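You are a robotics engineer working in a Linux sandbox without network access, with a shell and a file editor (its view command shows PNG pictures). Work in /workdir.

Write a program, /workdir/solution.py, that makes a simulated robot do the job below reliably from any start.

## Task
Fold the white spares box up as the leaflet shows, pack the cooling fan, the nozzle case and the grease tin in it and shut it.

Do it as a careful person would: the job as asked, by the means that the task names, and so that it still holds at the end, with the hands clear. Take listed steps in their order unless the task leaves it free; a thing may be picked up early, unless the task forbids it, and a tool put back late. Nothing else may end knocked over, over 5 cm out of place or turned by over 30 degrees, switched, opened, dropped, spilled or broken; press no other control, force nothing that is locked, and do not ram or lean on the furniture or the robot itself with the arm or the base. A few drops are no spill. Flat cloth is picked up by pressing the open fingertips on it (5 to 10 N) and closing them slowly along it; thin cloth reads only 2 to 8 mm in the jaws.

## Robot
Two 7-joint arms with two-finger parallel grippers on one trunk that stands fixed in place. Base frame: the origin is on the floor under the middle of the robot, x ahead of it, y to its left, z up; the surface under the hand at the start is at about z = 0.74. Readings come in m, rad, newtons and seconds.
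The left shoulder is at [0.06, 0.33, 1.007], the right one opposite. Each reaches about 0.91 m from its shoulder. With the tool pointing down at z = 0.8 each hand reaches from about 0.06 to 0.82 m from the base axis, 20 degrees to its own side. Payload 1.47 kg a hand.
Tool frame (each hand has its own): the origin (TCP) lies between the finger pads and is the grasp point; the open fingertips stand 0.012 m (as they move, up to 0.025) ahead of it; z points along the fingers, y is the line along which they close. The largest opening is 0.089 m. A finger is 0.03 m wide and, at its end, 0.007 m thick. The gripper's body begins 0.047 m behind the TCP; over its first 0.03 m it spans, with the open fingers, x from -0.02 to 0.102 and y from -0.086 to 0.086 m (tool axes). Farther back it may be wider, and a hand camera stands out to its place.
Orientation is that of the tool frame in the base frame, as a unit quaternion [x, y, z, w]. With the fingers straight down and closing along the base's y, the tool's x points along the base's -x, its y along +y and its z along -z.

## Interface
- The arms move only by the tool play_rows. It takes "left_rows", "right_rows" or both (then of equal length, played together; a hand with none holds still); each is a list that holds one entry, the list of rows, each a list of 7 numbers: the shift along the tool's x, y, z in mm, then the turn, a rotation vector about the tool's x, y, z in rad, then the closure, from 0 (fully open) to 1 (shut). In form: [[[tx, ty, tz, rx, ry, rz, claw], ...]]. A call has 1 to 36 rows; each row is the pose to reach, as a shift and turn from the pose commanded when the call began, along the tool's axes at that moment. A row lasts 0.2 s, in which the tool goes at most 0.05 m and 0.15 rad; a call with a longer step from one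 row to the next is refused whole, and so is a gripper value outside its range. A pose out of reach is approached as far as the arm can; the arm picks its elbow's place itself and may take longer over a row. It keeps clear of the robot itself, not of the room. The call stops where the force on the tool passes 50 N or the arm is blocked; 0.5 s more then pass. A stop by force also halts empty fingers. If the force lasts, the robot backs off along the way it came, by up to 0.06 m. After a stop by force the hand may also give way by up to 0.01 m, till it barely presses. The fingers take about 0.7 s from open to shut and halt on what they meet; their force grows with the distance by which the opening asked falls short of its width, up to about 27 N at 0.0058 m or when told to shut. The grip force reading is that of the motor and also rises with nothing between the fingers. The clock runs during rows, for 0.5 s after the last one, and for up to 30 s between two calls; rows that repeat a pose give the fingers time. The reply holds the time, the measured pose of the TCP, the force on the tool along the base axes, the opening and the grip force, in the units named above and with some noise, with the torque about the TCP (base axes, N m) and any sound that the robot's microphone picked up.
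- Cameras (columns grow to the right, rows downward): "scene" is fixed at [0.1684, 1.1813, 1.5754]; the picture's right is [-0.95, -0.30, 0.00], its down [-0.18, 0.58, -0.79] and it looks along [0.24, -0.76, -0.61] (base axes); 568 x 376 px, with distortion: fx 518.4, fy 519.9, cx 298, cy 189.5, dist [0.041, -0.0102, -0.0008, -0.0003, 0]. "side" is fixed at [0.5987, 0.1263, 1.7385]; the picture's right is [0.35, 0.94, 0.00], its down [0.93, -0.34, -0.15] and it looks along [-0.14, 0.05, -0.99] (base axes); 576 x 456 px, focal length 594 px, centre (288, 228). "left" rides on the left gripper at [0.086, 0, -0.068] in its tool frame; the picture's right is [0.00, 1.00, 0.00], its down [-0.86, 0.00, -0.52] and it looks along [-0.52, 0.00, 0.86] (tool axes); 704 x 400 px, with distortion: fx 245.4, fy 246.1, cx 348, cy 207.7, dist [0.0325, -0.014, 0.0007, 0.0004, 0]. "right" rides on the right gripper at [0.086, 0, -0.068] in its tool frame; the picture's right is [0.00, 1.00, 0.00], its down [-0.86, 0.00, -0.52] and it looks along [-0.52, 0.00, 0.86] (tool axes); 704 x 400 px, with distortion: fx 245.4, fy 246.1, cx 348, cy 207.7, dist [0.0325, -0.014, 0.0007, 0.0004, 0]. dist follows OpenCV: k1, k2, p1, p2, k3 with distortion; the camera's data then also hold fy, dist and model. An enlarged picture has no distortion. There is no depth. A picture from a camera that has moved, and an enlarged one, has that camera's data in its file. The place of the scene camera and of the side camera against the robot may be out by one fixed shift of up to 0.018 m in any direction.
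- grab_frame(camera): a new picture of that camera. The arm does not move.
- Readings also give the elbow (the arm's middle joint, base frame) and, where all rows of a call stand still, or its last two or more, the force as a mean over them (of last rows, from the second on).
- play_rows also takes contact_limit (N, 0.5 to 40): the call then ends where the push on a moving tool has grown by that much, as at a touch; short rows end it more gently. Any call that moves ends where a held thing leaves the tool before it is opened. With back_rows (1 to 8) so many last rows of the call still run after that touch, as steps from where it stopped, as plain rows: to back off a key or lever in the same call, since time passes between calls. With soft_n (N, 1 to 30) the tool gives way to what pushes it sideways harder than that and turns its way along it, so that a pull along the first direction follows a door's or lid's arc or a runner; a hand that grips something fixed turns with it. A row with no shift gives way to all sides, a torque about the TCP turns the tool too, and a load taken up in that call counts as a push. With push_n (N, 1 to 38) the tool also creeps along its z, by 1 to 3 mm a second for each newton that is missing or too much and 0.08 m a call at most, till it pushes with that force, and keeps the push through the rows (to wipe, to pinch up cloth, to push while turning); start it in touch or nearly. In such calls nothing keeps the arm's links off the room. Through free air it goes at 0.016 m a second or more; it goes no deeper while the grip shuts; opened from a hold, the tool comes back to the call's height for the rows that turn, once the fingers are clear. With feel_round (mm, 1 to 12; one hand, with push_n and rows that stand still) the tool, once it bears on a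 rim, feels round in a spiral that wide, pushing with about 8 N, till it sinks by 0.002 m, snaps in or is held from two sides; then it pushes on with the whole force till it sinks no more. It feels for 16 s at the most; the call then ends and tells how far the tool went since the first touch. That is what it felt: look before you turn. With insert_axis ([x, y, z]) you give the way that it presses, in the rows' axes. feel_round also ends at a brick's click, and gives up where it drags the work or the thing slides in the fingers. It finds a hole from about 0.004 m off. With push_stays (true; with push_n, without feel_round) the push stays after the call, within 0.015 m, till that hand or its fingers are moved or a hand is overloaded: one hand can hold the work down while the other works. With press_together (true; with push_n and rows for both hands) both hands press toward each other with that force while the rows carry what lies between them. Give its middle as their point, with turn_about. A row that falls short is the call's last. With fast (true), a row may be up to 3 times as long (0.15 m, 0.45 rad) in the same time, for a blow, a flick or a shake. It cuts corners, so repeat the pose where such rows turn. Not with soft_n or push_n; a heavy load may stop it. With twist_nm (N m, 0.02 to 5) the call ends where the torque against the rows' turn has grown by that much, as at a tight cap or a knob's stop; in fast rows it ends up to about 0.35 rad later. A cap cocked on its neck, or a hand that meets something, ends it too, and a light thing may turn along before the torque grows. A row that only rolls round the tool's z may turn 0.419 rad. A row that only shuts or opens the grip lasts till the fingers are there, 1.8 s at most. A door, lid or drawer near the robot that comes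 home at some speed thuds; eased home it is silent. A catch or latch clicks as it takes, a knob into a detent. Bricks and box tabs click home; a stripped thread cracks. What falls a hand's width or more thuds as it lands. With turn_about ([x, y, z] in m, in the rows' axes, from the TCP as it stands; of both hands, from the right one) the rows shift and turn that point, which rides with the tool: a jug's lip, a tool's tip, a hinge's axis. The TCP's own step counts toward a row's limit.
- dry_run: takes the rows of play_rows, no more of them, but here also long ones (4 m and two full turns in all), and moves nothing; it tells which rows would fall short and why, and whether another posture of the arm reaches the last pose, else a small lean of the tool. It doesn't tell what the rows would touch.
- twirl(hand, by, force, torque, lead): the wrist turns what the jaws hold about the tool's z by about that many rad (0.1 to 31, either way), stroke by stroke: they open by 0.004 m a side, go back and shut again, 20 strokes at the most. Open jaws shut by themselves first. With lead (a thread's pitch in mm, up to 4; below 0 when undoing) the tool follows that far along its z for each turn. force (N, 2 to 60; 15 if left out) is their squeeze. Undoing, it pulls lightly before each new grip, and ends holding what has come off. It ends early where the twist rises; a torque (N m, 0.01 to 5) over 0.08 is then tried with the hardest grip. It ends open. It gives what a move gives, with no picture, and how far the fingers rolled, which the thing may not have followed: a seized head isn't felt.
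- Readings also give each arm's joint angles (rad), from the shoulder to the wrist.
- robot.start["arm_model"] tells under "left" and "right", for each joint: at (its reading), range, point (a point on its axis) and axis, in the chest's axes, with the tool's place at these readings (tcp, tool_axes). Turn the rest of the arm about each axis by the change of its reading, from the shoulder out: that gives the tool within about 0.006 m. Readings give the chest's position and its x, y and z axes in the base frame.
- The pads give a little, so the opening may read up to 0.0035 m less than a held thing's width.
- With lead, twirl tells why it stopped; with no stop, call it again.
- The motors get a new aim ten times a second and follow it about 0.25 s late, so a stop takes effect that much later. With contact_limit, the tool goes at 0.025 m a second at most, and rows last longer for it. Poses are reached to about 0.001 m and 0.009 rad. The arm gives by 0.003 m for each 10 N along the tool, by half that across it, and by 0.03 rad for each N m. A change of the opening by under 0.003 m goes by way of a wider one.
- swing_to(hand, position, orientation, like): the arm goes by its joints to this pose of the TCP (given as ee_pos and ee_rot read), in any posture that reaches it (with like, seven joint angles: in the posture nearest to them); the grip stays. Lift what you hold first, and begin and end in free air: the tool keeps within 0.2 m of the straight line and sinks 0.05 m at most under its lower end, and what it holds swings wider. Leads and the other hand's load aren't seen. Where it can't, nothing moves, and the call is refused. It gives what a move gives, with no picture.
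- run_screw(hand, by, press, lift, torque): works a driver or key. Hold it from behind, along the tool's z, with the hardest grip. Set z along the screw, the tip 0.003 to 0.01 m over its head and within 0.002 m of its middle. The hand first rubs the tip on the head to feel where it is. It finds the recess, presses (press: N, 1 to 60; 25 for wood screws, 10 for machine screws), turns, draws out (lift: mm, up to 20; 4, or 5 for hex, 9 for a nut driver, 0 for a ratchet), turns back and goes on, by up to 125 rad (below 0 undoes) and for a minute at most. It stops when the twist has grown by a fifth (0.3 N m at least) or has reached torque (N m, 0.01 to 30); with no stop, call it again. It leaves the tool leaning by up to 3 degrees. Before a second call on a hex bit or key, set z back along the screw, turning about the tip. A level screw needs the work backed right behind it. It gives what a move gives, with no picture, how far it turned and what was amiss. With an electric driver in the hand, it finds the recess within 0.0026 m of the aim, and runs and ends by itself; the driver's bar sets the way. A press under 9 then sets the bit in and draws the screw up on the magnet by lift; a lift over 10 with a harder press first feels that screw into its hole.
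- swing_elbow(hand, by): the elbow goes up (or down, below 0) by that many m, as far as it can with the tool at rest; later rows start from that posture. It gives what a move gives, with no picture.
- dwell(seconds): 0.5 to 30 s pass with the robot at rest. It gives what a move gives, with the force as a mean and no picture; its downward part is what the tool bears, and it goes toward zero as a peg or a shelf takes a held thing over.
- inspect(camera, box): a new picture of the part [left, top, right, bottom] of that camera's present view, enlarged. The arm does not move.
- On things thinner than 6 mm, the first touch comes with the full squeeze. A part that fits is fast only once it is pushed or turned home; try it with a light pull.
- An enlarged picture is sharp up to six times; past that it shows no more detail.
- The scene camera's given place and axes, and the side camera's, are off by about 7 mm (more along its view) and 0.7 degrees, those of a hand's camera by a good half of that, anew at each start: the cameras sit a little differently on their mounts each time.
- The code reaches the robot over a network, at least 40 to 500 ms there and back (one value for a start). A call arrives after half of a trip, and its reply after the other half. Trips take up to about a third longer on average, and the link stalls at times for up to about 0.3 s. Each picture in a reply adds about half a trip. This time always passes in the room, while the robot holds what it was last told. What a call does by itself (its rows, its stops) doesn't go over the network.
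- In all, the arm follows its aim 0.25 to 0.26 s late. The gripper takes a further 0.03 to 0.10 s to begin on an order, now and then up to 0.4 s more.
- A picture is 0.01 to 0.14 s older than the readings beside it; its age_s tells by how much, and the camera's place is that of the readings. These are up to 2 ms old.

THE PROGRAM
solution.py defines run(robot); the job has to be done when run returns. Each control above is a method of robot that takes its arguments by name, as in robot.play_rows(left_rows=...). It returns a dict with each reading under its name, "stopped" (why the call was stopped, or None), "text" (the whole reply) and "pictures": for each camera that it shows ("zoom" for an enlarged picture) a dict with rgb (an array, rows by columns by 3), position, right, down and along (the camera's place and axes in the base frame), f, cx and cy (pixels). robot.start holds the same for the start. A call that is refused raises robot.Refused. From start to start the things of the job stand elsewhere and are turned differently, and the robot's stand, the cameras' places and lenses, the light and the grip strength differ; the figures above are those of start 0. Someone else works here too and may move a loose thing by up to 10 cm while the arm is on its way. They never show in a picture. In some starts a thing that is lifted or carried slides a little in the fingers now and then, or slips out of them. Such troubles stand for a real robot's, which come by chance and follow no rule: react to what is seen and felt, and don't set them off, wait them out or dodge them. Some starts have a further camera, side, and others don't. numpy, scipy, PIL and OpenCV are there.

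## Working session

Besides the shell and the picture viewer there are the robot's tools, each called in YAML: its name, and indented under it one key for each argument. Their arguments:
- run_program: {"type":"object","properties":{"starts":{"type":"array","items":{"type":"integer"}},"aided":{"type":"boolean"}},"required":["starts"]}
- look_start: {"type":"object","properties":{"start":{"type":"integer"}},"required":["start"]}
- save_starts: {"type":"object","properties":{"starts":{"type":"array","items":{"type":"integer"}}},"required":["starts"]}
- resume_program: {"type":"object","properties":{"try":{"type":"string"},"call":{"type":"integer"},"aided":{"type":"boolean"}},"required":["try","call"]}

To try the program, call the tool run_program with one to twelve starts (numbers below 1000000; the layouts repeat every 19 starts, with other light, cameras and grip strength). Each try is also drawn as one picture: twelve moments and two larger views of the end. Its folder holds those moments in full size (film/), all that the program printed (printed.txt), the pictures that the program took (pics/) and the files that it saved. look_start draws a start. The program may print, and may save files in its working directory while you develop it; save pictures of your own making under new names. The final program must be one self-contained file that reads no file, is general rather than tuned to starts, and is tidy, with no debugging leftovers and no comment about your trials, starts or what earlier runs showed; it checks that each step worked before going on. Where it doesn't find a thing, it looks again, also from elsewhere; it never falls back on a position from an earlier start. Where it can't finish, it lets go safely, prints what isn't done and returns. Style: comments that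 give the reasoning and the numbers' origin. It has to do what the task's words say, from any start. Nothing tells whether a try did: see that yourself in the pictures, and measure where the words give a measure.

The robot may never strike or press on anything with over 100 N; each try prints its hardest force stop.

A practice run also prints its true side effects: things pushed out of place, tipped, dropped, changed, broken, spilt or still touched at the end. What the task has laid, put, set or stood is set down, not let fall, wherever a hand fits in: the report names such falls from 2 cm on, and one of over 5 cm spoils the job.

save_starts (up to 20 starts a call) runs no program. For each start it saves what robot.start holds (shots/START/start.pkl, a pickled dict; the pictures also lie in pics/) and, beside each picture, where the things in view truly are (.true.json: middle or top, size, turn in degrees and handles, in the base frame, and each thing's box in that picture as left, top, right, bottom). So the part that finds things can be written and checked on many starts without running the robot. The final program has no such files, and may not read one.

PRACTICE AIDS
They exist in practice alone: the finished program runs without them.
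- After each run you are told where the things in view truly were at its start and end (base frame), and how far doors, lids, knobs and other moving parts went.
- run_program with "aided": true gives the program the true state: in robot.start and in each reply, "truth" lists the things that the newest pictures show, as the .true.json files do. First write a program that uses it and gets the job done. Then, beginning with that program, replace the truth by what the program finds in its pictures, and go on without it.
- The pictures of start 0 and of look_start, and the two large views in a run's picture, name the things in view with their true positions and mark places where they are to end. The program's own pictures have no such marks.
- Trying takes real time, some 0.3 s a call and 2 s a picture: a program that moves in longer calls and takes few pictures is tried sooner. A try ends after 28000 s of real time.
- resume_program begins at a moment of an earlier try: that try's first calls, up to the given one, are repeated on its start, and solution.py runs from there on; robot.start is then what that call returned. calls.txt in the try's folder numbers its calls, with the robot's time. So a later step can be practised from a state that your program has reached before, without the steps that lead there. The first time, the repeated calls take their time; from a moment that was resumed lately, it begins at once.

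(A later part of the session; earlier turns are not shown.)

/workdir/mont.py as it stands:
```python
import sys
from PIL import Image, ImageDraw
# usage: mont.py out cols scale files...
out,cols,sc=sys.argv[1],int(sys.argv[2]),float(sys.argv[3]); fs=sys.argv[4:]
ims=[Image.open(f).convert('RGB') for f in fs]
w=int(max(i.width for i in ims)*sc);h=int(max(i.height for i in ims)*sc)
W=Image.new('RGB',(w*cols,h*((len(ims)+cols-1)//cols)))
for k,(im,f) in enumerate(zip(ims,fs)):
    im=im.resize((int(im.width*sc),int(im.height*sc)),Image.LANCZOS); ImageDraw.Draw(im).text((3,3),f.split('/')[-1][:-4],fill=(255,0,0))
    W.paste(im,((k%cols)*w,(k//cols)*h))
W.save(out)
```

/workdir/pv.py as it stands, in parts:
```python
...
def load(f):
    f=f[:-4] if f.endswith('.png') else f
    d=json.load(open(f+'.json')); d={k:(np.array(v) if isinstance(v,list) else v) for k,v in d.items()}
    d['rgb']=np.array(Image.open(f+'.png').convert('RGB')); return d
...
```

resume_program:
  try: "040_start11"
  call: 138
  aided: true

```text
start 11: the program ran to its end; ended at 693 s after 83 calls; force stops 0; side effects: none; picture: runs/044_start11/film.png
truly, at the start (base frame, m): white spares box middle [0.421, 0.008, 0.741], turned 1.0 degrees; cooling fan middle [0.449, -0.218, 0.75], turned 128.0 degrees; white spares box inside top [0.421, 0.01, 0.743], turned 1.0 degrees; nozzle case middle [0.314, -0.221, 0.75], turned -115.0 degrees; grease tin middle [0.62, -0.158, 0.75], turned -40.0 degrees; white spares box back wall middle [0.42, 0.114, 0.741], turned to -0.0 degrees (shut 90.0, open 0.0); white spares box right side middle [0.538, 0.009, 0.741], turned to 0.0 degrees (shut 90.0, open 0.0); white spares box right back ear middle [0.536, 0.115,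 0.741], turned to 0.0 degrees (shut 90.0, open 0.0); white spares box lid middle [0.419, 0.215, 0.741], turned to 0.0 degrees (shut 90.0, open 0.0); white spares box front wall middle [0.423, -0.098, 0.741], turned to -0.0 degrees (shut 90.0, open 0.0); white spares box left side middle [0.305, 0.007, 0.741], turned to 0.0 degrees (shut 90.0, open 0.0); white spares box left back ear middle [0.304, 0.113, 0.741], turned to 0.0 degrees (shut 90.0, open 0.0); leaflet middle [0.703, 0.144, 0.873], turned -89.0 degrees; white spares box right lid wing middle [0.525, 0.219, 0.741], turned to 0.0 degrees (shut 90.0, open 0.0); white spares box right front ear middle [0.539, -0.098, 0.741], turned to -0.0 degrees (shut 90.0, open 0.0); white spares box wall top middle [0.423, -0.126, 0.741], turned to -0.0 degrees (shut 90.0, open 0.0)
truly, at the end (base frame, m): white spares box middle [0.412, 0.033, 0.741], turned 0.0 degrees; cooling fan middle [0.452, 0.003, 0.753], turned 89.0 degrees; white spares box inside top [0.412, 0.035, 0.743], turned 0.0 degrees; nozzle case middle [0.373, 0.034, 0.753], turned -90.0 degrees; grease tin middle [0.452, 0.066, 0.753], turned 0.0 degrees; white spares box wall top middle [0.412, -0.045, 0.79], turned to 94.3 degrees (shut 90.0, open 0.0); white spares box lid middle [0.412, 0.04, 0.787], turned to 94.8 degrees (shut 90.0, open 0.0); white spares box inner wall middle [0.412, -0.042, 0.766], turned to 84.9 degrees (shut 90.0, open 0.0); white spares box front wall middle [0.412, -0.049, 0.766], turned to 89.4 degrees (shut 90.0, open 0.0); white spares box lid flap middle [0.412, -0.037, 0.764], turned to 84.9 degrees (shut 90.0, open 0.0); white spares box back wall middle [0.412, 0.116, 0.766], turned to 87.6 degrees (shut 90.0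, open 0.0); white spares box right front ear middle [0.475, -0.045, 0.766], turned to 89.6 degrees (shut 90.0, open 0.0); white spares box right back ear middle [0.476, 0.112, 0.766], turned to 89.4 degrees (shut 90.0, open 0.0); white spares box left back ear middle [0.348, 0.111, 0.766], turned to 89.5 degrees (shut 90.0, open 0.0); white spares box left lid wing middle [0.327, 0.038, 0.768], turned to 96.5 degrees (shut 90.0, open 0.0); white spares box right lid wing middle [0.496, 0.038, 0.768], turned to 100.2 degrees (shut 90.0, open 0.0)
truly, parts that move: white spares box back wall turns from 90 (shut) to 0 (open) degrees: -0 at the start, -0.5 to 90.8 on the way, 87.6 at the end; white spares box right side turns from 90 (shut) to 0 (open) degrees: 0 at the start, 0 to 89.8 on the way, 89.7 at the end; white spares box right back ear turns from 90 (shut) to 0 (open) degrees: 0 at the start, 0 to 165.4 on the way, 89.4 at the end; white spares box lid turns from 90 (shut) to 0 (open) degrees: 0 at the start, -0.7 to 94.9 on the way, 94.8 at the end; white spares box front wall turns from 90 (shut) to 0 (open) degrees: -0 at the start, -0 to 90.3 on the way, 89.4 at the end; white spares box left side turns from 90 (shut) to 0 (open) degrees: 0 at the start, 0 to 91 on the way, 90.8 at the end; white spares box left back ear turns from 90 (shut) to 0 (open) degrees: 0 at the start, 0 to 164.6 on the way, 89.5 at the end; white spares box right lid wing turns from 90 (shut) to 0 (open) degrees: 0 at the start, 0 to 100.6 on the way, 100.2 at the end
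1 20.7]
   brace [1.8 2.1 0. ] [ 0.3 -0.5 19.1]
ear t=471 {'rbe': 165, 'lbe': 78, 'rlw': 101, 'llw': 97, 'lf': 66, 'rs': 90, 'ls': 91, 'wt': 95, 'fw': 90} [417, 36, 741] 1.0 0 [-0.3  0.9  0.3]
ear t=496 {'rbe': 99, 'lbe': 165, 'rlw': 101, 'llw': 97, 'lf': 66, 'rs': 90, 'ls': 91, 'wt': 95, 'fw': 90} [417, 36, 741] 1.0 0 [0.8 0.3 0. ]
   brace [-7.5 -5.5  0. ] [ 0.1  0.6 26.6]
up L [192.6 175.4] [ 1.1 -0.2] R [24.6  2.9] [ 1.4 26. ] [46, 11, 59, 98] [0. 1.] 0
free L [231.1 166.6] [-1.   0.2] R [24.5  2.9] [ 1.5 24.1] [15, -1, 65, 98] [0. 1.] 0
under L [254.6  29. ] [2.8 1.1] R [24.3  2.9] [ 0.6 25.4] [18, 2, 87, 98] [0. 1.] 0
upright L [ 50.6 180.6] [1.1 0.5] R [24.2  2.9] [ 0.8 24.2] [91, 14, 66, 98] [0. 1.] 0
back L [229.1 104.6] [-0.5 -0.6] R [23.9  2.9] [ 0.7 24.8] [43, 0, 66, 98] [-1.  1.] 0
nozzle case 45.900000000000006 [-1.  -1.3 -0.6]
[-39.6   0.2   7.9] [-0.1 -0.5  0.1]
cooling fan 50.5 [ 0.4 -0.2 -0.1]
[ 40.1 -28.6   8.1] [-0.7 -0.3  0.3]
grease tin 45.0 [-0.4  0.8 -1. ]
[39.1 33.7  7.9] [ 1.  -0.5 -0.4]
upright L [ 50.7 178.5] [1.  0.4] R [-84.4  43.1] [-0.7  0.3] [91, 14, 66, 98] [ 0. -1.] 1
slid L [ 55.8 132.6] [0.3 0.9] R [-84.1  43.3] [-0.9  0.2] [91, 18, 66, 98] [ 0. -1.] 0
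40 L [ 17.3 108.7] [1.7 0.5] R [-84.3  43.3] [-0.5  0.9] [91, 48, 66, 98] [ 0. -1.] 0
24 L [ 5.2 90.2] [0.7 0.7] R [-83.9  43.3] [-0.7  0.1] [91, 62, 66, 98] [ 0. -1.] 0
touch L [ 5.1 89.6] [0.1 0.8] R [-79.4  96.2] [-0.5 -0.3] [91, 63, 73, 98] [ 0. -1.] 0
100 L [ 5.4 89.6] [0.8 0.6] R [-66.8  86.3] [-1.2  1. ] [88, 66, 96, 98] [0. 0.] 0
118 L [ 5.3 89.5] [1.7 0.7] R [-58.1  84.1] [-2.4  1.1] [88, 66, 111, 98] [0. 0.] 0
down L [ 5.2 89.8] [1.2 1.2] R [-60.8  70.7] [-0.9 -0.6] [88, 66, 106, 98] [0. 0.] 0
down L [ 5.1 89.8] [0.5 1.4] R [-63.5  59.2] [-0.6  0.2] [89, 66, 95, 98] [0. 0.] 0
B down L [ 4.  66.1] [2.4 5.2] R [-64.1  58.8] [-1.6  0.6] [87, 82, 107, 94] [0. 1.] 0
R out L [ 3.8 65.2] [0.8 1.1] R [-99.5 104.9] [ 0.3 -0.1] [87, 83, 92, 94] [0. 1.] 0
L off L [ 24.4 145.2] [-1.4  0.4] R [-99.3 104.7] [ 0.5 -0.4] [87, 83, 92, 94] [0. 1.] 0
R down L [ 24.4 145. ] [-0.3 -0.6] R [-38.7  57.4] [0.6 0.9] [87, 90, 89, 94] [0. 1.] 0
R press L [ 24.4 145.1] [0.  0.4] R [-38.9  45.7] [-1.7  4.6] [88, 95, 85, 94] [0. 1.] 0
held L [ 24.4 145.1] [0.5 0.1] R [-38.4  45.7] [-0.2  5.9] [88, 95, 85, 94] [0. 1.] 0
R off L [ 24.4 145. ] [ 0.4 -0.4] R [-38.6 103.1] [ 0.3 -1. ] [88, 95, 85, 90] [0. 1.] 0
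rest L [ 24.4 145.1] [0.4 0.2] R [-38.6 102.6] [-0.5 -0.2] [88, 95, 85, 90] [0. 1.] 0
```

View /workdir/runs/044_start11/film.png

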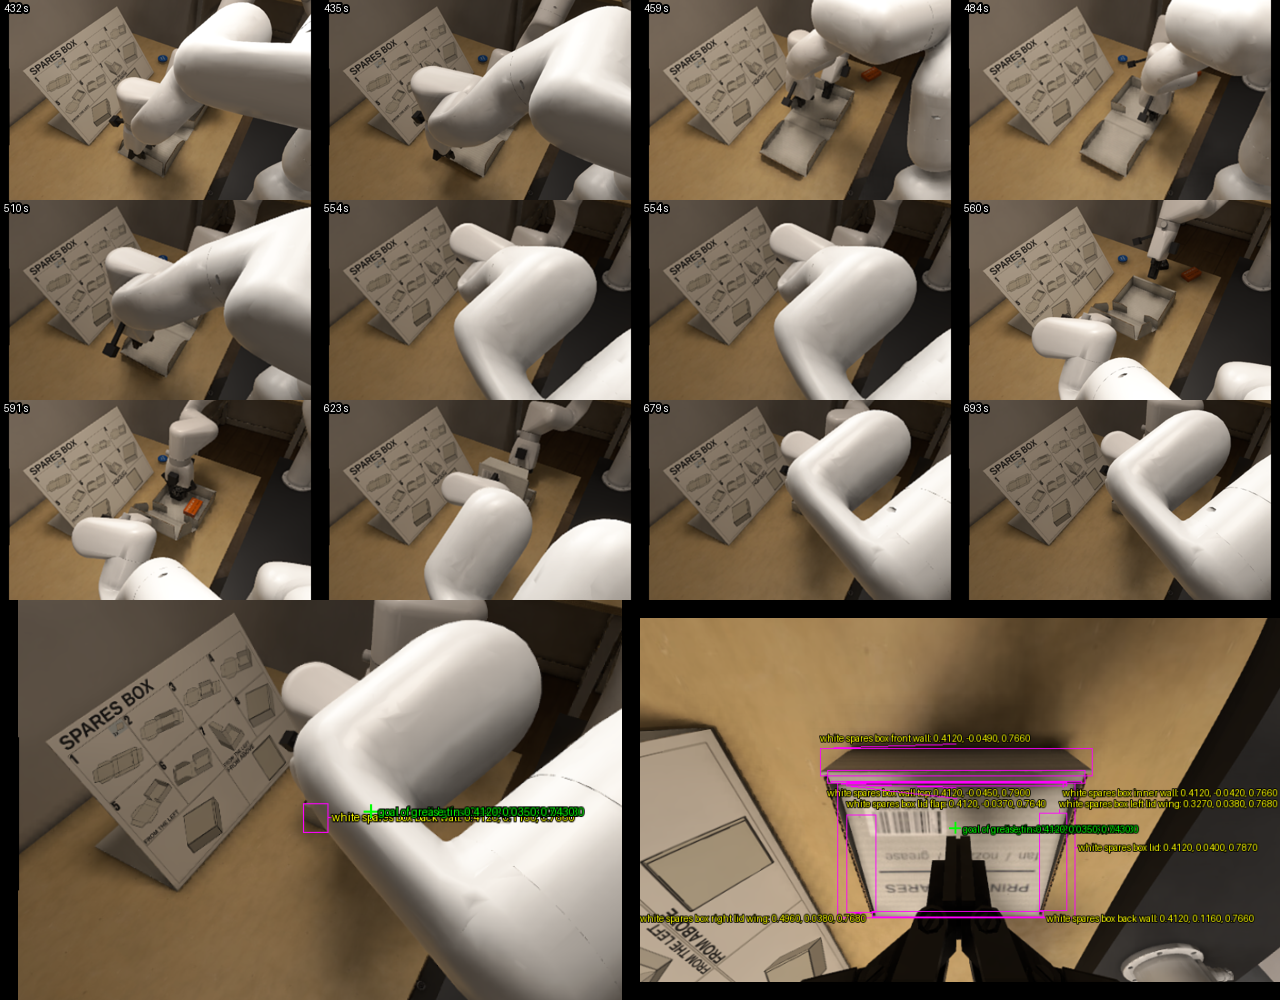

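```bash
cd /workdir; cat t3.py; python t3.py; ls runs/044_start11/pics
```

```text
import json,glob,pickle,numpy as np
np.set_printoptions(precision=0,suppress=True,linewidth=200)
for s in range(19):
    T={}
    for f in glob.glob(f'shots/{s}/pics/*.true.json'):
        for t in json.load(open(f))['things']: T[t['name']]=t
    b=T['white spares box']; a=np.radians(b['yaw']);R=np.array([[np.cos(a),np.sin(a)],[-np.sin(a),np.cos(a)]])
    tb=lambda p:R@(np.array(p[:2])-b['centre'][:2])*1000
    o=[tb(T[n]['centre']) for n in('cooling fan','nozzle case','grease tin')]
    l=T.get('leaflet'); e=''
    if l:
        c=np.radians(l['yaw']);u=np.array([np.cos(c),np.sin(c)]);v=np.array([-u[1],u[0]])
        if v[0]>0:v=-v
        P=[tb(np.array(l['centre'][:2])+v*l['size'][1]/2+k*u*.21) for k in(-1,1)]
        e=(l['centre'][:2],l['yaw'],*P)
    print(s,b['centre'][:2],b['yaw'],*o,'|',*e)
0 [0.535, 0.269] 14.0 [-137. -232.] [-201. -326.] [ -32. -343.] |
1 [0.416, 0.174] -18.0 [ 241. -170.] [  75. -284.] [  -9. -359.] |
2 [0.405, 0.212] 21.0 [-233. -158.] [ -24. -362.] [-169. -237.] | [0.695, 0.239] -100.0 [306. 151.] [  90. -209.]
3 [0.534, 0.033] 8.0 [   6. -252.] [-155. -189.] [ 173. -164.] |
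4 [0.469, 0.116] 38.0 [-199. -122.] [-144. -258.] [   8. -265.] |
5 [0.569, -0.021] -1.0 [-179. -212.] [ 126. -237.] [-107. -266.] |
6 [0.409, 0.208] 7.0 [-174. -291.] [ -48. -258.] [ 110. -342.] |
7 [0.358, 0.106] -19.0 [  59. -264.] [ 197. -249.] [ 252. -133.] |
8 [0.446, -0.035] 3.0 [-102. -236.] [ -11. -257.] [ 172. -274.] |
9 [0.387, 0.178] -4.0 [ -32. -324.] [  82. -295.] [ 151. -210.] | [0.737, 0.184] -86.0 [224. 225.] [ 282. -191.]
10 [0.481, 0.195] -12.0 [ -66. -248.] [ 183. -274.] [  77. -276.] |
11 [0.421, 0.008] 1.0 [  24. -226.] [-111. -227.] [ 196. -169.] | [0.703, 0.144] -89.0 [188. 341.] [188. -79.]
12 [0.482, 0.215] 0.0 [-196. -386.] [-170. -304.] [  45. -343.] |
13 [0.37, 0.273] -36.0 [ 115. -315.] [ 348. -208.] [ 200. -198.] | [0.742, 0.233] -95.0 [134. 317.] [350. -43.]
14 [0.462, 0.122] -5.0 [-169. -207.] [  63. -274.] [ -79. -285.] | [0.737, 0.273] -99.0 [179. 391.] [150. -28.]
15 [0.355, 0.133] -4.0 [ -29. -297.] [ 165. -226.] [239. -86.] | [0.671, 0.297] -82.0 [166. 371.] [253. -40.]
16 [0.371, 0.209] 17.0 [-177. -333.] [ -36. -324.] [-189. -205.] | [0.695, 0.274] -76.0 [243. 182.] [ 221. -237.]
17 [0.4, 0.061] 17.0 [ -60. -310.] [  73. -255.] [-143. -155.] |
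18 [0.49, 0.075] 5.0 [ -63. -246.] [ 237. -141.] [ 163. -183.] | [0.886, 0.295] -96.0 [359. 409.] [279.  -3.]
174_scene.json
174_scene.png
175_side.json
175_side.png
214_scene.json
214_scene.png
215_side.json
215_side.png
252_right.json
252_right.png
262_right.json
262_right.png
263_left.json
263_left.png
```

```bash
cd /workdir && python mont.py v/a.png 4 0.72 $(for s in $(seq 0 18); do echo shots/$s/pics/000_scene.png; done); python mont.py v/b.png 4 0.58 $(for s in $(seq 0 18); do echo shots/$s/pics/000_left.png; done); cat pv.py; ls shots/*/pics/*side.png
```

```text
import json,numpy as np,cv2
from PIL import Image
def load(f):
    f=f[:-4] if f.endswith('.png') else f
    d=json.load(open(f+'.json')); d={k:(np.array(v) if isinstance(v,list) else v) for k,v in d.items()}
    d['rgb']=np.array(Image.open(f+'.png').convert('RGB')); return d
def proj(c,P):
    P=np.asarray(P,float)-c['position']; z=P@c['along']; x=P@c['right']/z; y=P@c['down']/z
    if 'dist' in c:
        k1,k2,p1,p2,k3=c['dist']; r2=x*x+y*y; g=1+k1*r2+k2*r2*r2+k3*r2**3
        x,y=x*g+2*p1*x*y+p2*(r2+2*x*x),y*g+p1*(r2+2*y*y)+2*p2*x*y
    return np.stack([c['cx']+c['f']*x,c['cy']+c.get('fy',c['f'])*y],-1)
shots/0/pics/000_side.png
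shots/1/pics/000_side.png
shots/10/pics/000_side.png
shots/11/pics/000_side.png
shots/12/pics/000_side.png
shots/13/pics/000_side.png
shots/14/pics/000_side.png
shots/15/pics/000_side.png
shots/16/pics/000_side.png
shots/17/pics/000_side.png
shots/18/pics/000_side.png
shots/2/pics/000_side.png
shots/3/pics/000_side.png
shots/4/pics/000_side.png
shots/5/pics/000_side.png
shots/6/pics/000_side.png
shots/7/pics/000_side.png
shots/8/pics/000_side.png
shots/9/pics/000_side.png
```

View /workdir/v/a.png

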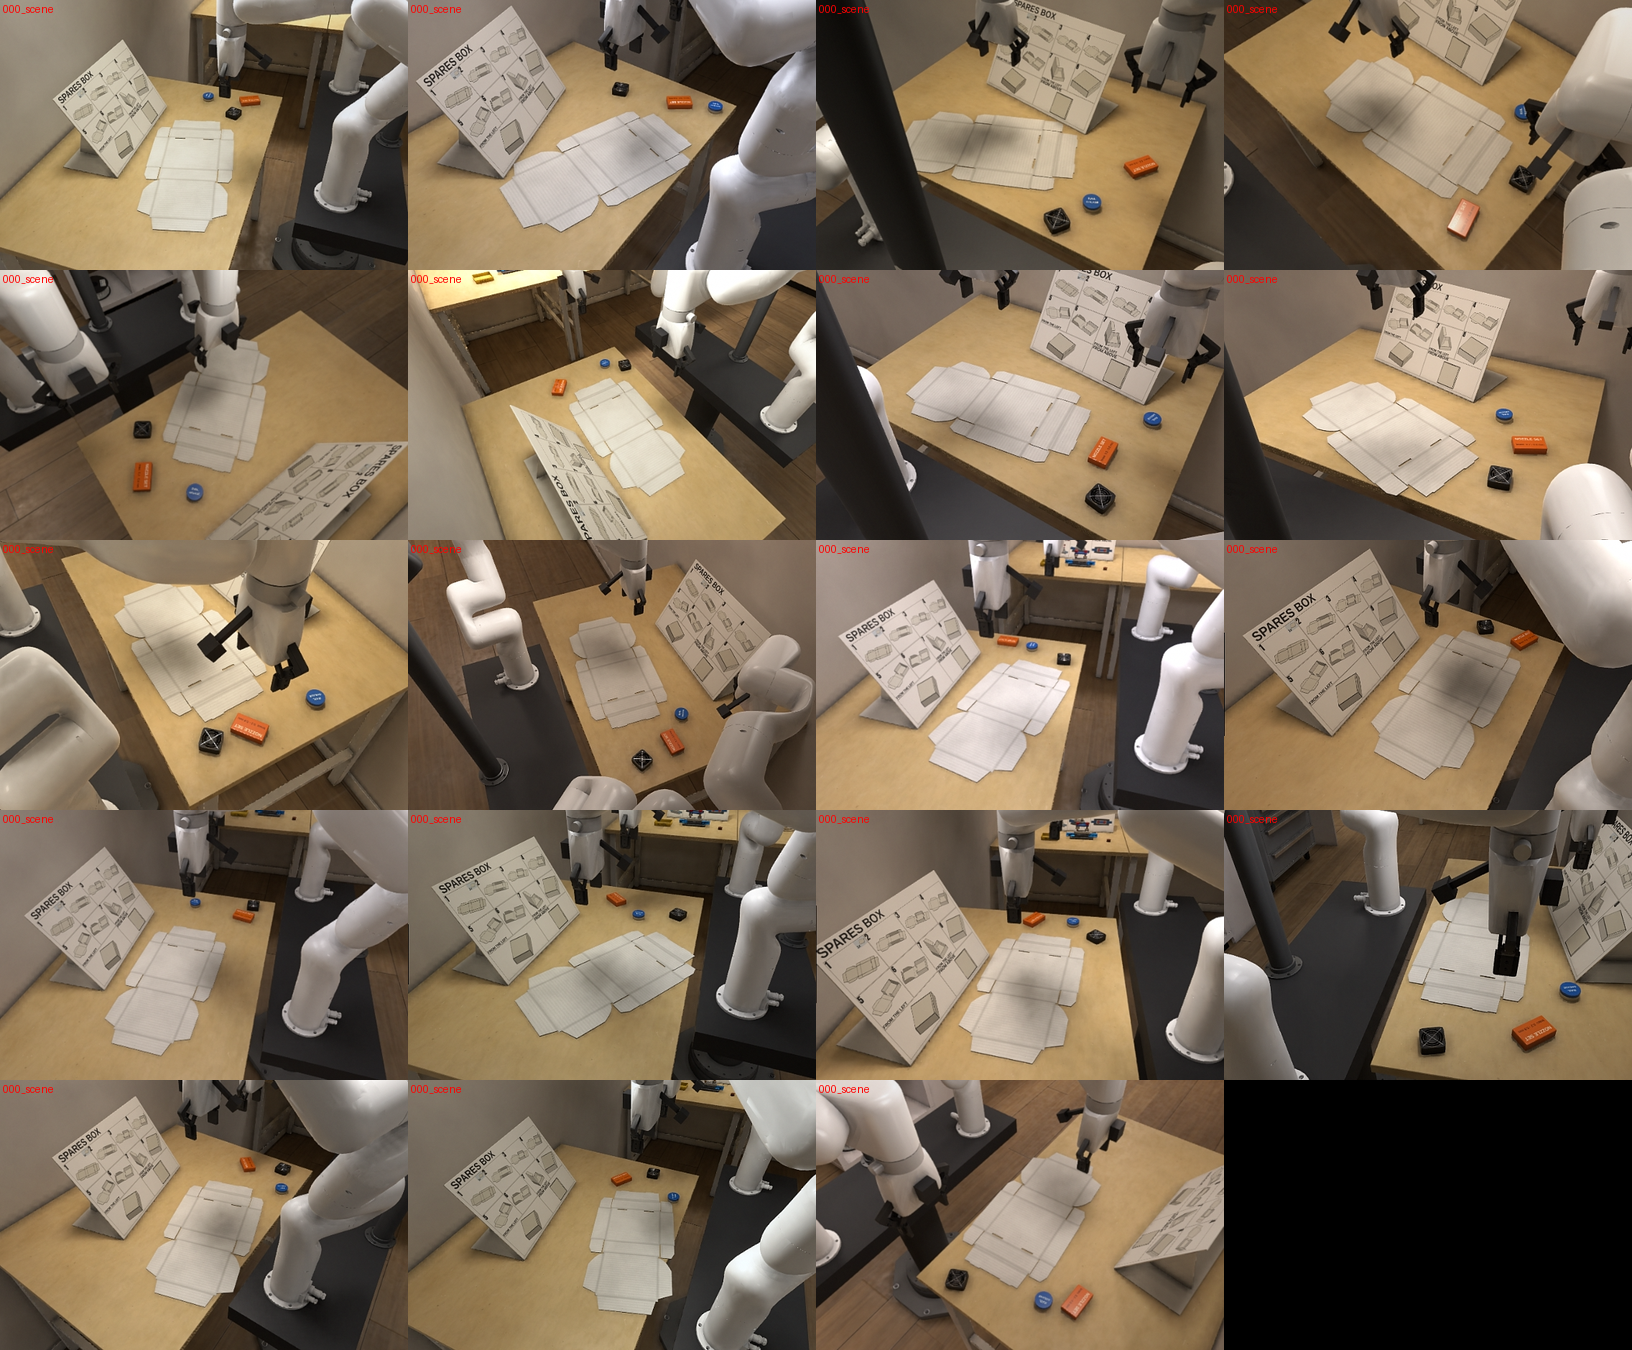

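View /workdir/v/b.png

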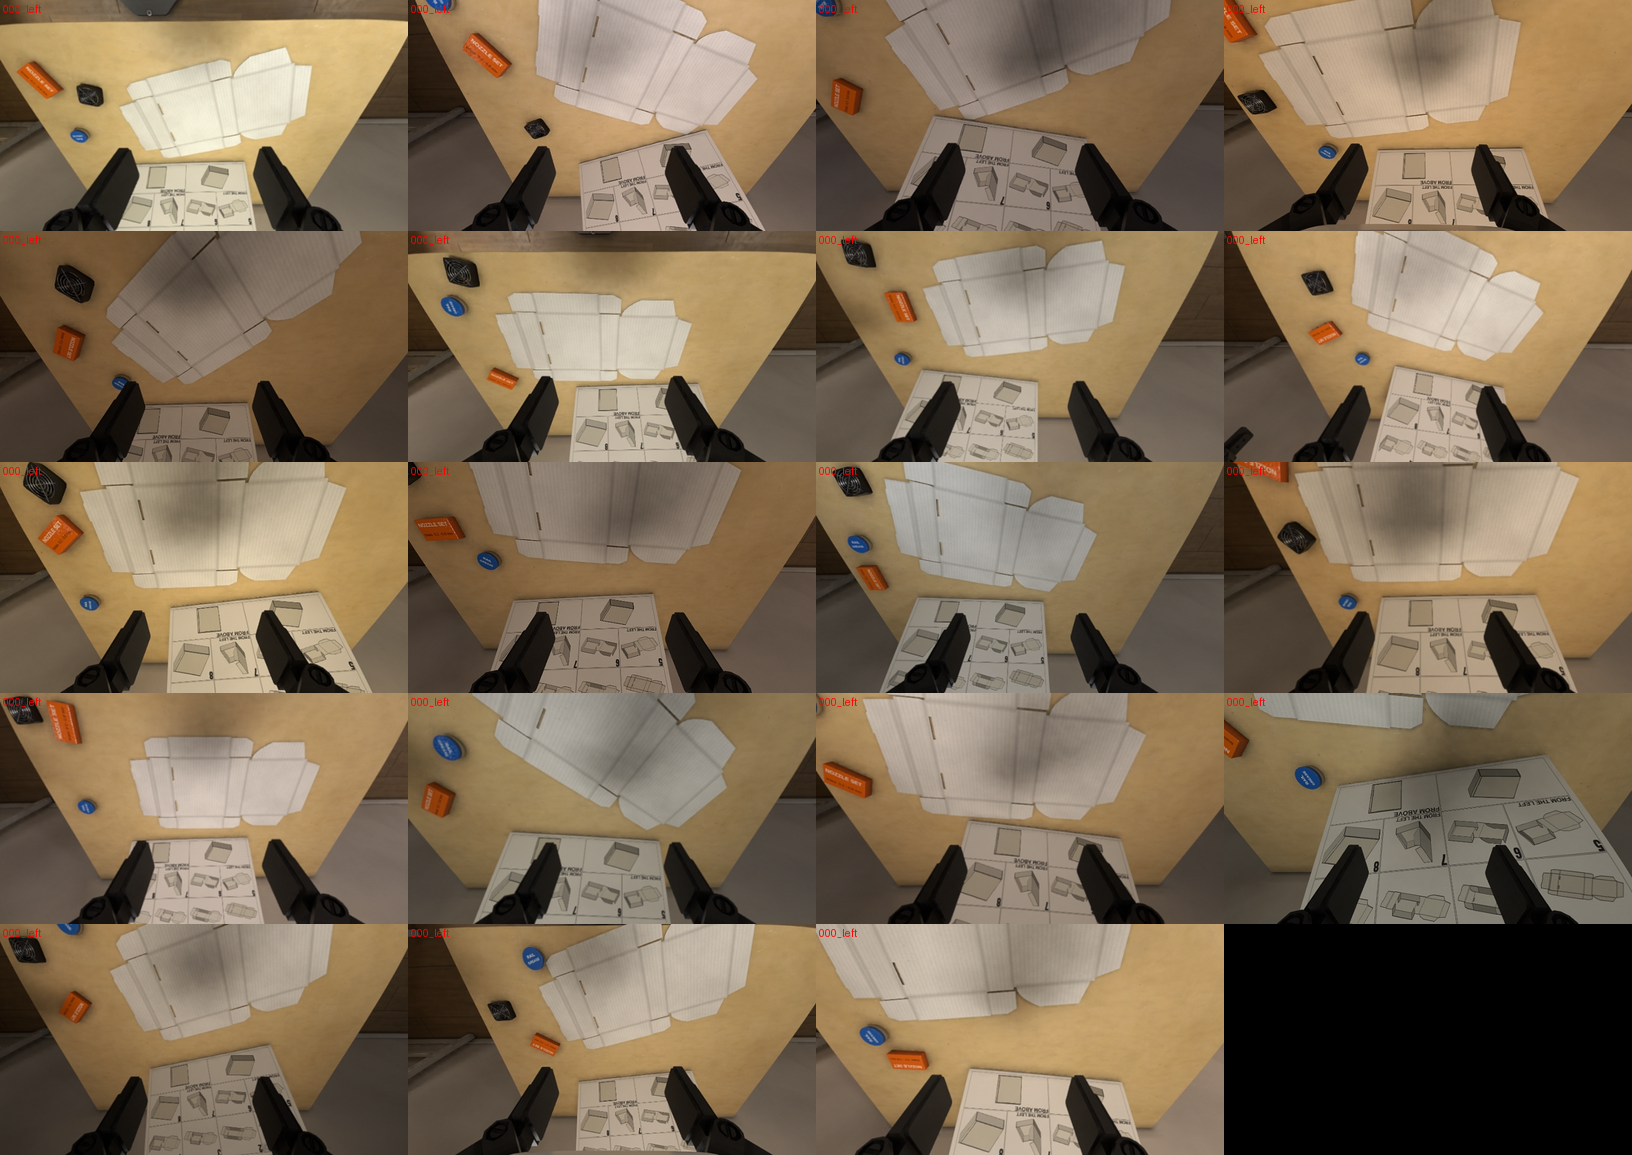

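```bash
cd /workdir && python - <<'E'
import pickle,numpy as np
np.set_printoptions(precision=2,suppress=True,linewidth=200)
for s in range(19):
    d=pickle.load(open(f'shots/{s}/start.pkl','rb'))
    print(s,np.array(d['left_ee_pos']),np.array(d['left_ee_rot']),d['left_joint angles'][6],np.array(d['right_ee_pos']),np.array(d['right_ee_rot']),d['right_joint angles'][6],d['chest position'])
print(d.keys())
m=d['arm_model']
for k in ('left',):
    print(m[k].keys())
    for kk,v in m[k].items():
        if isinstance(v,list) and isinstance(v[0],dict):
            for j in v: print(j)
        else: print(kk,v)
print({k:(v if k!='rgb' else v.shape) for k,v in d['pictures']['left'].items()})
E
```

```text
0 [0.4  0.3  1.04] [0. 1. 0. 0.] -2.889 [ 0.48 -0.13  1.06] [0. 1. 0. 0.] -2.697 [0.0, 0.0002, 1.0073]
1 [0.44 0.15 1.03] [0. 1. 0. 0.] -2.651 [ 0.44 -0.14  1.04] [0. 1. 0. 0.] -2.475 [0.0, 0.0, 1.0069]
2 [0.46 0.27 1.  ] [-0.  1.  0.  0.] -2.534 [ 0.44 -0.14  1.04] [0. 1. 0. 0.] -2.478 [0.0001, -0.0001, 1.0071]
3 [0.52 0.17 0.98] [0. 1. 0. 0.] -2.805 [ 0.53 -0.27  1.  ] [0. 1. 0. 0.] -2.7 [0.0, 0.0001, 1.007]
4 [0.44 0.14 0.98] [0. 1. 0. 0.] -2.642 [ 0.43 -0.18  1.05] [0. 1. 0. 0.] -2.421 [-0.0, -0.0001, 1.007]
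5 [0.45 0.09 1.03] [0. 1. 0. 0.] -2.594 [ 0.5  -0.42  0.98] [0. 1. 0. 0.] 2.69 [-0.0, -0.0001, 1.007]
6 [0.38 0.26 1.08] [0. 1. 0. 0.] -2.536 [ 0.45 -0.12  1.  ] [0. 1. 0. 0.] -2.621 [0.0001, 0.0, 1.007]
7 [0.38 0.1  1.08] [0. 1. 0. 0.] -2.489 [ 0.57 -0.29  1.  ] [0. 1. 0. 0.] -2.573 [-0.0001, 0.0002, 1.0068]
8 [0.46 0.01 1.  ] [0. 1. 0. 0.] -2.447 [ 0.42 -0.33  1.05] [0. 1. 0. 0.] 2.66 [0.0001, -0.0, 1.0071]
9 [0.47 0.26 1.02] [-0.  1.  0.  0.] -2.546 [ 0.59 -0.23  0.98] [-0.  1.  0.  0.] -2.466 [0.0001, -0.0001, 1.0071]
10 [0.49 0.33 1.05] [0. 1. 0. 0.] -2.827 [ 0.44 -0.14  1.04] [0. 1. 0. 0.] -2.599 [0.0, -0.0, 1.0071]
11 [0.46 0.06 0.99] [0. 1. 0. 0.] -2.543 [ 0.48 -0.39  1.  ] [0. 1. 0. 0.] 2.635 [0.0001, 0.0002, 1.007]
12 [0.4  0.22 1.07] [0. 1. 0. 0.] -2.735 [ 0.44 -0.15  1.07] [0. 1. 0. 0.] -2.45 [0.0001, -0.0001, 1.007]
13 [0.47 0.31 0.99] [0. 1. 0. 0.] -2.756 [ 0.46 -0.03  1.01] [0. 1. 0. 0.] -2.496 [0.0003, 0.0001, 1.0071]
14 [0.49 0.21 0.99] [0. 1. 0. 0.] -2.419 [ 0.44 -0.16  1.07] [0. 1. 0. 0.] -2.445 [0.0001, -0.0, 1.0069]
15 [0.58 0.27 0.98] [-0.  1.  0.  0.] -2.583 [ 0.42 -0.19  1.02] [-0.  1.  0.  0.] -2.426 [-0.0001, 0.0002, 1.0071]
16 [0.4  0.23 1.07] [0. 1. 0. 0.] -2.74 [ 0.45 -0.12  1.  ] [0. 1. 0. 0.] -2.632 [0.0, -0.0, 1.0069]
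17 [0.39 0.05 1.07] [ 0.  1. -0.  0.] -2.443 [ 0.4  -0.23  1.05] [0. 1. 0. 0.] -2.417 [0.0001, 0.0002, 1.007]
18 [0.6  0.21 0.97] [-0.  1.  0.  0.] -2.733 [ 0.43 -0.18  1.02] [0. 1. 0. 0.] -2.435 [0.0001, -0.0, 1.0071]
dict_keys(['stopped', 'text', 'clock', 'left_ee_pos', 'left_ee_rot', 'left_ft_force', 'left_moment', 'left_grip_width', 'left_grip_force', 'left_joint angles', 'left_elbow', 'right_ee_pos', 'right_ee_rot', 'right_ft_force', 'right_moment', 'right_grip_width', 'right_grip_force', 'right_joint angles', 'right_elbow', 'chest position', 'chest axes', 'pictures', 'arm_model'])
dict_keys(['at', 'range', 'point', 'axis', 'slides', 'tcp', 'tool_axes'])
at [-0.48189, 0.3831, 0.8238, 1.66452, -0.29583, 1.22382, -2.73371]
range [[-3.05433, 3.05433], [-2.02458, 2.05949], [-3.05433, 3.05433], [-0.05236, 3.15905], [-3.05433, 3.05433], [-1.65806, 3.10669], [-3.05433, 3.05433]]
point [[0.06, 0.33, 0.0], [0.06, 0.33, 0.0], [0.1571, 0.3808, 0.2718], [0.2042, 0.362, 0.2584], [0.5321, 0.2451, 0.2118], [0.5321, 0.2451, 0.2118], [0.6019, 0.2149, 0.1149]]
axis [[0.0, 0.0, -1.0], [-0.4635, 0.8861, 0.0], [-0.3313, -0.1733, -0.9275], [0.2881, 0.9175, -0.2743], [-0.8636, 0.3727, 0.3396], [0.3963, 0.9181, -0.0001], [-0.0004, 0.0003, 1.0]]
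slides [False, False, False, False, False, False, False]
tcp [0.6019, 0.2149, -0.0349]
tool_axes [[-1.0, -0.0005, -0.0004], [-0.0005, 1.0, -0.0003], [0.0004, -0.0003, -1.0]]
{'position': array([0.52, 0.22, 1.04]), 'right': array([-0.,  1.,  0.]), 'down': array([0.86, 0.  , 0.52]), 'along': array([ 0.52,  0.  , -0.86]), 'f': 245.4, 'cx': 348.0, 'cy': 207.7, 'fy': 246.1, 'dist': array([ 0.03, -0.01,  0.  ,  0.  ,  0.  ]), 'model': 'radial', 'age_s': 0.025, 'rgb': (400, 704, 3)}
```

```bash
cd /workdir; ls; cat mk.sh; cat src/a_base.py
```

```text
__pycache__
lib0.py
lib1.py
mk.sh
mont.py
pics
pv.py
runs
shots
solution.py
src
start0
t1.py
t2.py
t3.py
truth_dump.py
v
#!/bin/bash
# experiment = base + dev + stdin
cat /workdir/src/a_base.py $EXTRA /workdir/src/dev.py - > /workdir/solution.py
python -m py_compile /workdir/solution.py
import numpy as np
import cv2
from scipy.spatial.transform import Rotation

# ---------------------------------------------------------------------------------------------
# Poses. Lengths are in mm and angles in degrees throughout; a pose is a 4 x 4 matrix.
# ---------------------------------------------------------------------------------------------


def sin(a):
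    return np.sin(np.radians(a))


def cos(a):
    return np.cos(np.radians(a))


def vec(*v):
    return np.array(v, float)


def shift(x=0.0, y=0.0, z=0.0):
    pose = np.eye(4)
    pose[:3, 3] = x, y, z
    return pose


def turn(axis, angle):
    pose = np.eye(4)
    pose[:3, :3] = Rotation.from_euler(axis, angle, degrees=True).as_matrix()
    return pose


inv = np.linalg.inv


def apply(pose, points):
    return np.asarray(points, float) @ pose[:3, :3].T + pose[:3, 3]


def facing(camera, lean=0.0, toward=0.0):
    """Fingers down, the hand's camera on the side `camera`, the wrist leaning to the side `toward`."""
    return turn('z', toward) @ turn('y', lean) @ turn('z', camera - toward) @ turn('x', 180)


def put(point, attitude, tool_point):
    """The tool pose with that attitude which has `tool_point` (tool frame) at `point`."""
    return shift(*point) @ attitude @ shift(*(-np.asarray(tool_point, float)))


# ---------------------------------------------------------------------------------------------
# The arms
# ---------------------------------------------------------------------------------------------
OPEN = 89.0


def tip_z(gap):
    """How far the fingertips stand ahead of the TCP: they swing from 25 (shut) to 12 (open)."""
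    return np.interp(gap, np.linspace(0, OPEN, 5), [25.0, 24.5, 22.3, 18.3, 12.0])


def tip(gap=0.0, finger=0, across=0.0):
    """A point on the fingertips: the middle (finger 0) or the end of a pad (finger -1 or 1)."""
    return vec(across, finger * gap / 2, tip_z(gap))


class Trouble(Exception):
    """A step that did not work."""


class Arm:
    def __init__(self, rig, side):
        self.rig, self.side = rig, side
        self.sign = 1 if side == 'left' else -1
        self.aim = self.pose
        self.gap = OPEN if self.width > 85 else self.width if self.width > 5 else 0.0

    def reading(self, name):
        return np.array(self.rig.last[f'{self.side}_{name}'], float)

    @property
    def pose(self):
        pose = shift(*self.reading('ee_pos') * 1000)
        pose[:3, :3] = Rotation.from_quat(self.reading('ee_rot')).as_matrix()
        return pose

    @property
    def force(self):
        return self.reading('ft_force')

    @property
    def width(self):
        return float(self.reading('grip_width')) * 1000

    def steps(self, way, speed):
        """Cuts a way (poses, or pairs of pose and finger gap) into rows of 0.2 s; speed in mm/s."""
        out, here, gap = [], self.aim, self.gap
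        for item in way:
            goal, new_gap = item if isinstance(item, tuple) else (item, gap)
            move = inv(here) @ goal
            spin = Rotation.from_matrix(move[:3, :3]).as_rotvec()
            angle = np.linalg.norm(spin)
            n = int(np.ceil(max(1, np.linalg.norm(move[:3, 3]) / (0.2 * speed) - 1e-6, angle / 0.13)))
            for k in np.arange(1, n + 1) / n:
                part = shift(*move[:3, 3] * k)
                part[:3, :3] = Rotation.from_rotvec(spin * k).as_matrix()
                out.append((here @ part, gap + (new_gap - gap) * k))
            here, gap = goal, new_gap
        return out

    def rows(self, steps):
        rows = []
        for pose, gap in steps:
            move = inv(self.aim) @ pose
            spin = Rotation.from_matrix(move[:3, :3]).as_rotvec()
            rows.append([float(v) for v in (*move[:3, 3], *spin, np.clip(1 - gap / OPEN, 0, 1))])
        return [rows]

    def follow(self, way, speed=200.0, rest=0, loaded=False, push=None, **options):
        """Plays a way. Rows count from the commanded pose, which in free air is the measured one;
        `loaded` carries on from the last aim, so that a preload stays. `push` is a force vector
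        in the base frame that the tool keeps up meanwhile. Returns whether it ran to its end."""
        if not loaded:
            self.aim = self.pose
        steps = self.steps(way, speed)
        steps += steps[-1:] * rest
        for first in range(0, len(steps), 36):
            part = steps[first:first + 36]
            if push is not None:
                size = float(np.linalg.norm(push))
                options.update(push_n=size, insert_axis=[float(v) for v in self.aim[:3, :3].T @ push / size])
            reply = self.rig.call('play_rows', **{f'{self.side}_rows': self.rows(part)}, **options)
            self.aim, self.gap = part[-1]
            if reply['stopped']:
                self.aim = self.pose
                return False
        return True

    def go(self, pose, gap=None, **options):
        return self.follow([(pose, self.gap if gap is None else gap)], **options)

    def swing(self, pose, like=None):
        extra = {} if like is None else {'like': [float(q) for q in like]}
        self.rig.call('swing_to', hand=self.side, position=[float(v) for v in pose[:3, 3] / 1000],
                      orientation=[float(v) for v in Rotation.from_matrix(pose[:3, :3]).as_quat()], **extra)
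        self.aim = self.pose


class Rig:
    def __init__(self, robot):
        self.robot, self.last = robot, robot.start
        self.left, self.right = Arm(self, 'left'), Arm(self, 'right')

    def call(self, name, **arguments):
        reply = getattr(self.robot, name)(**arguments)
        if 'left_ee_pos' in reply:
            self.last = reply
        return reply
```

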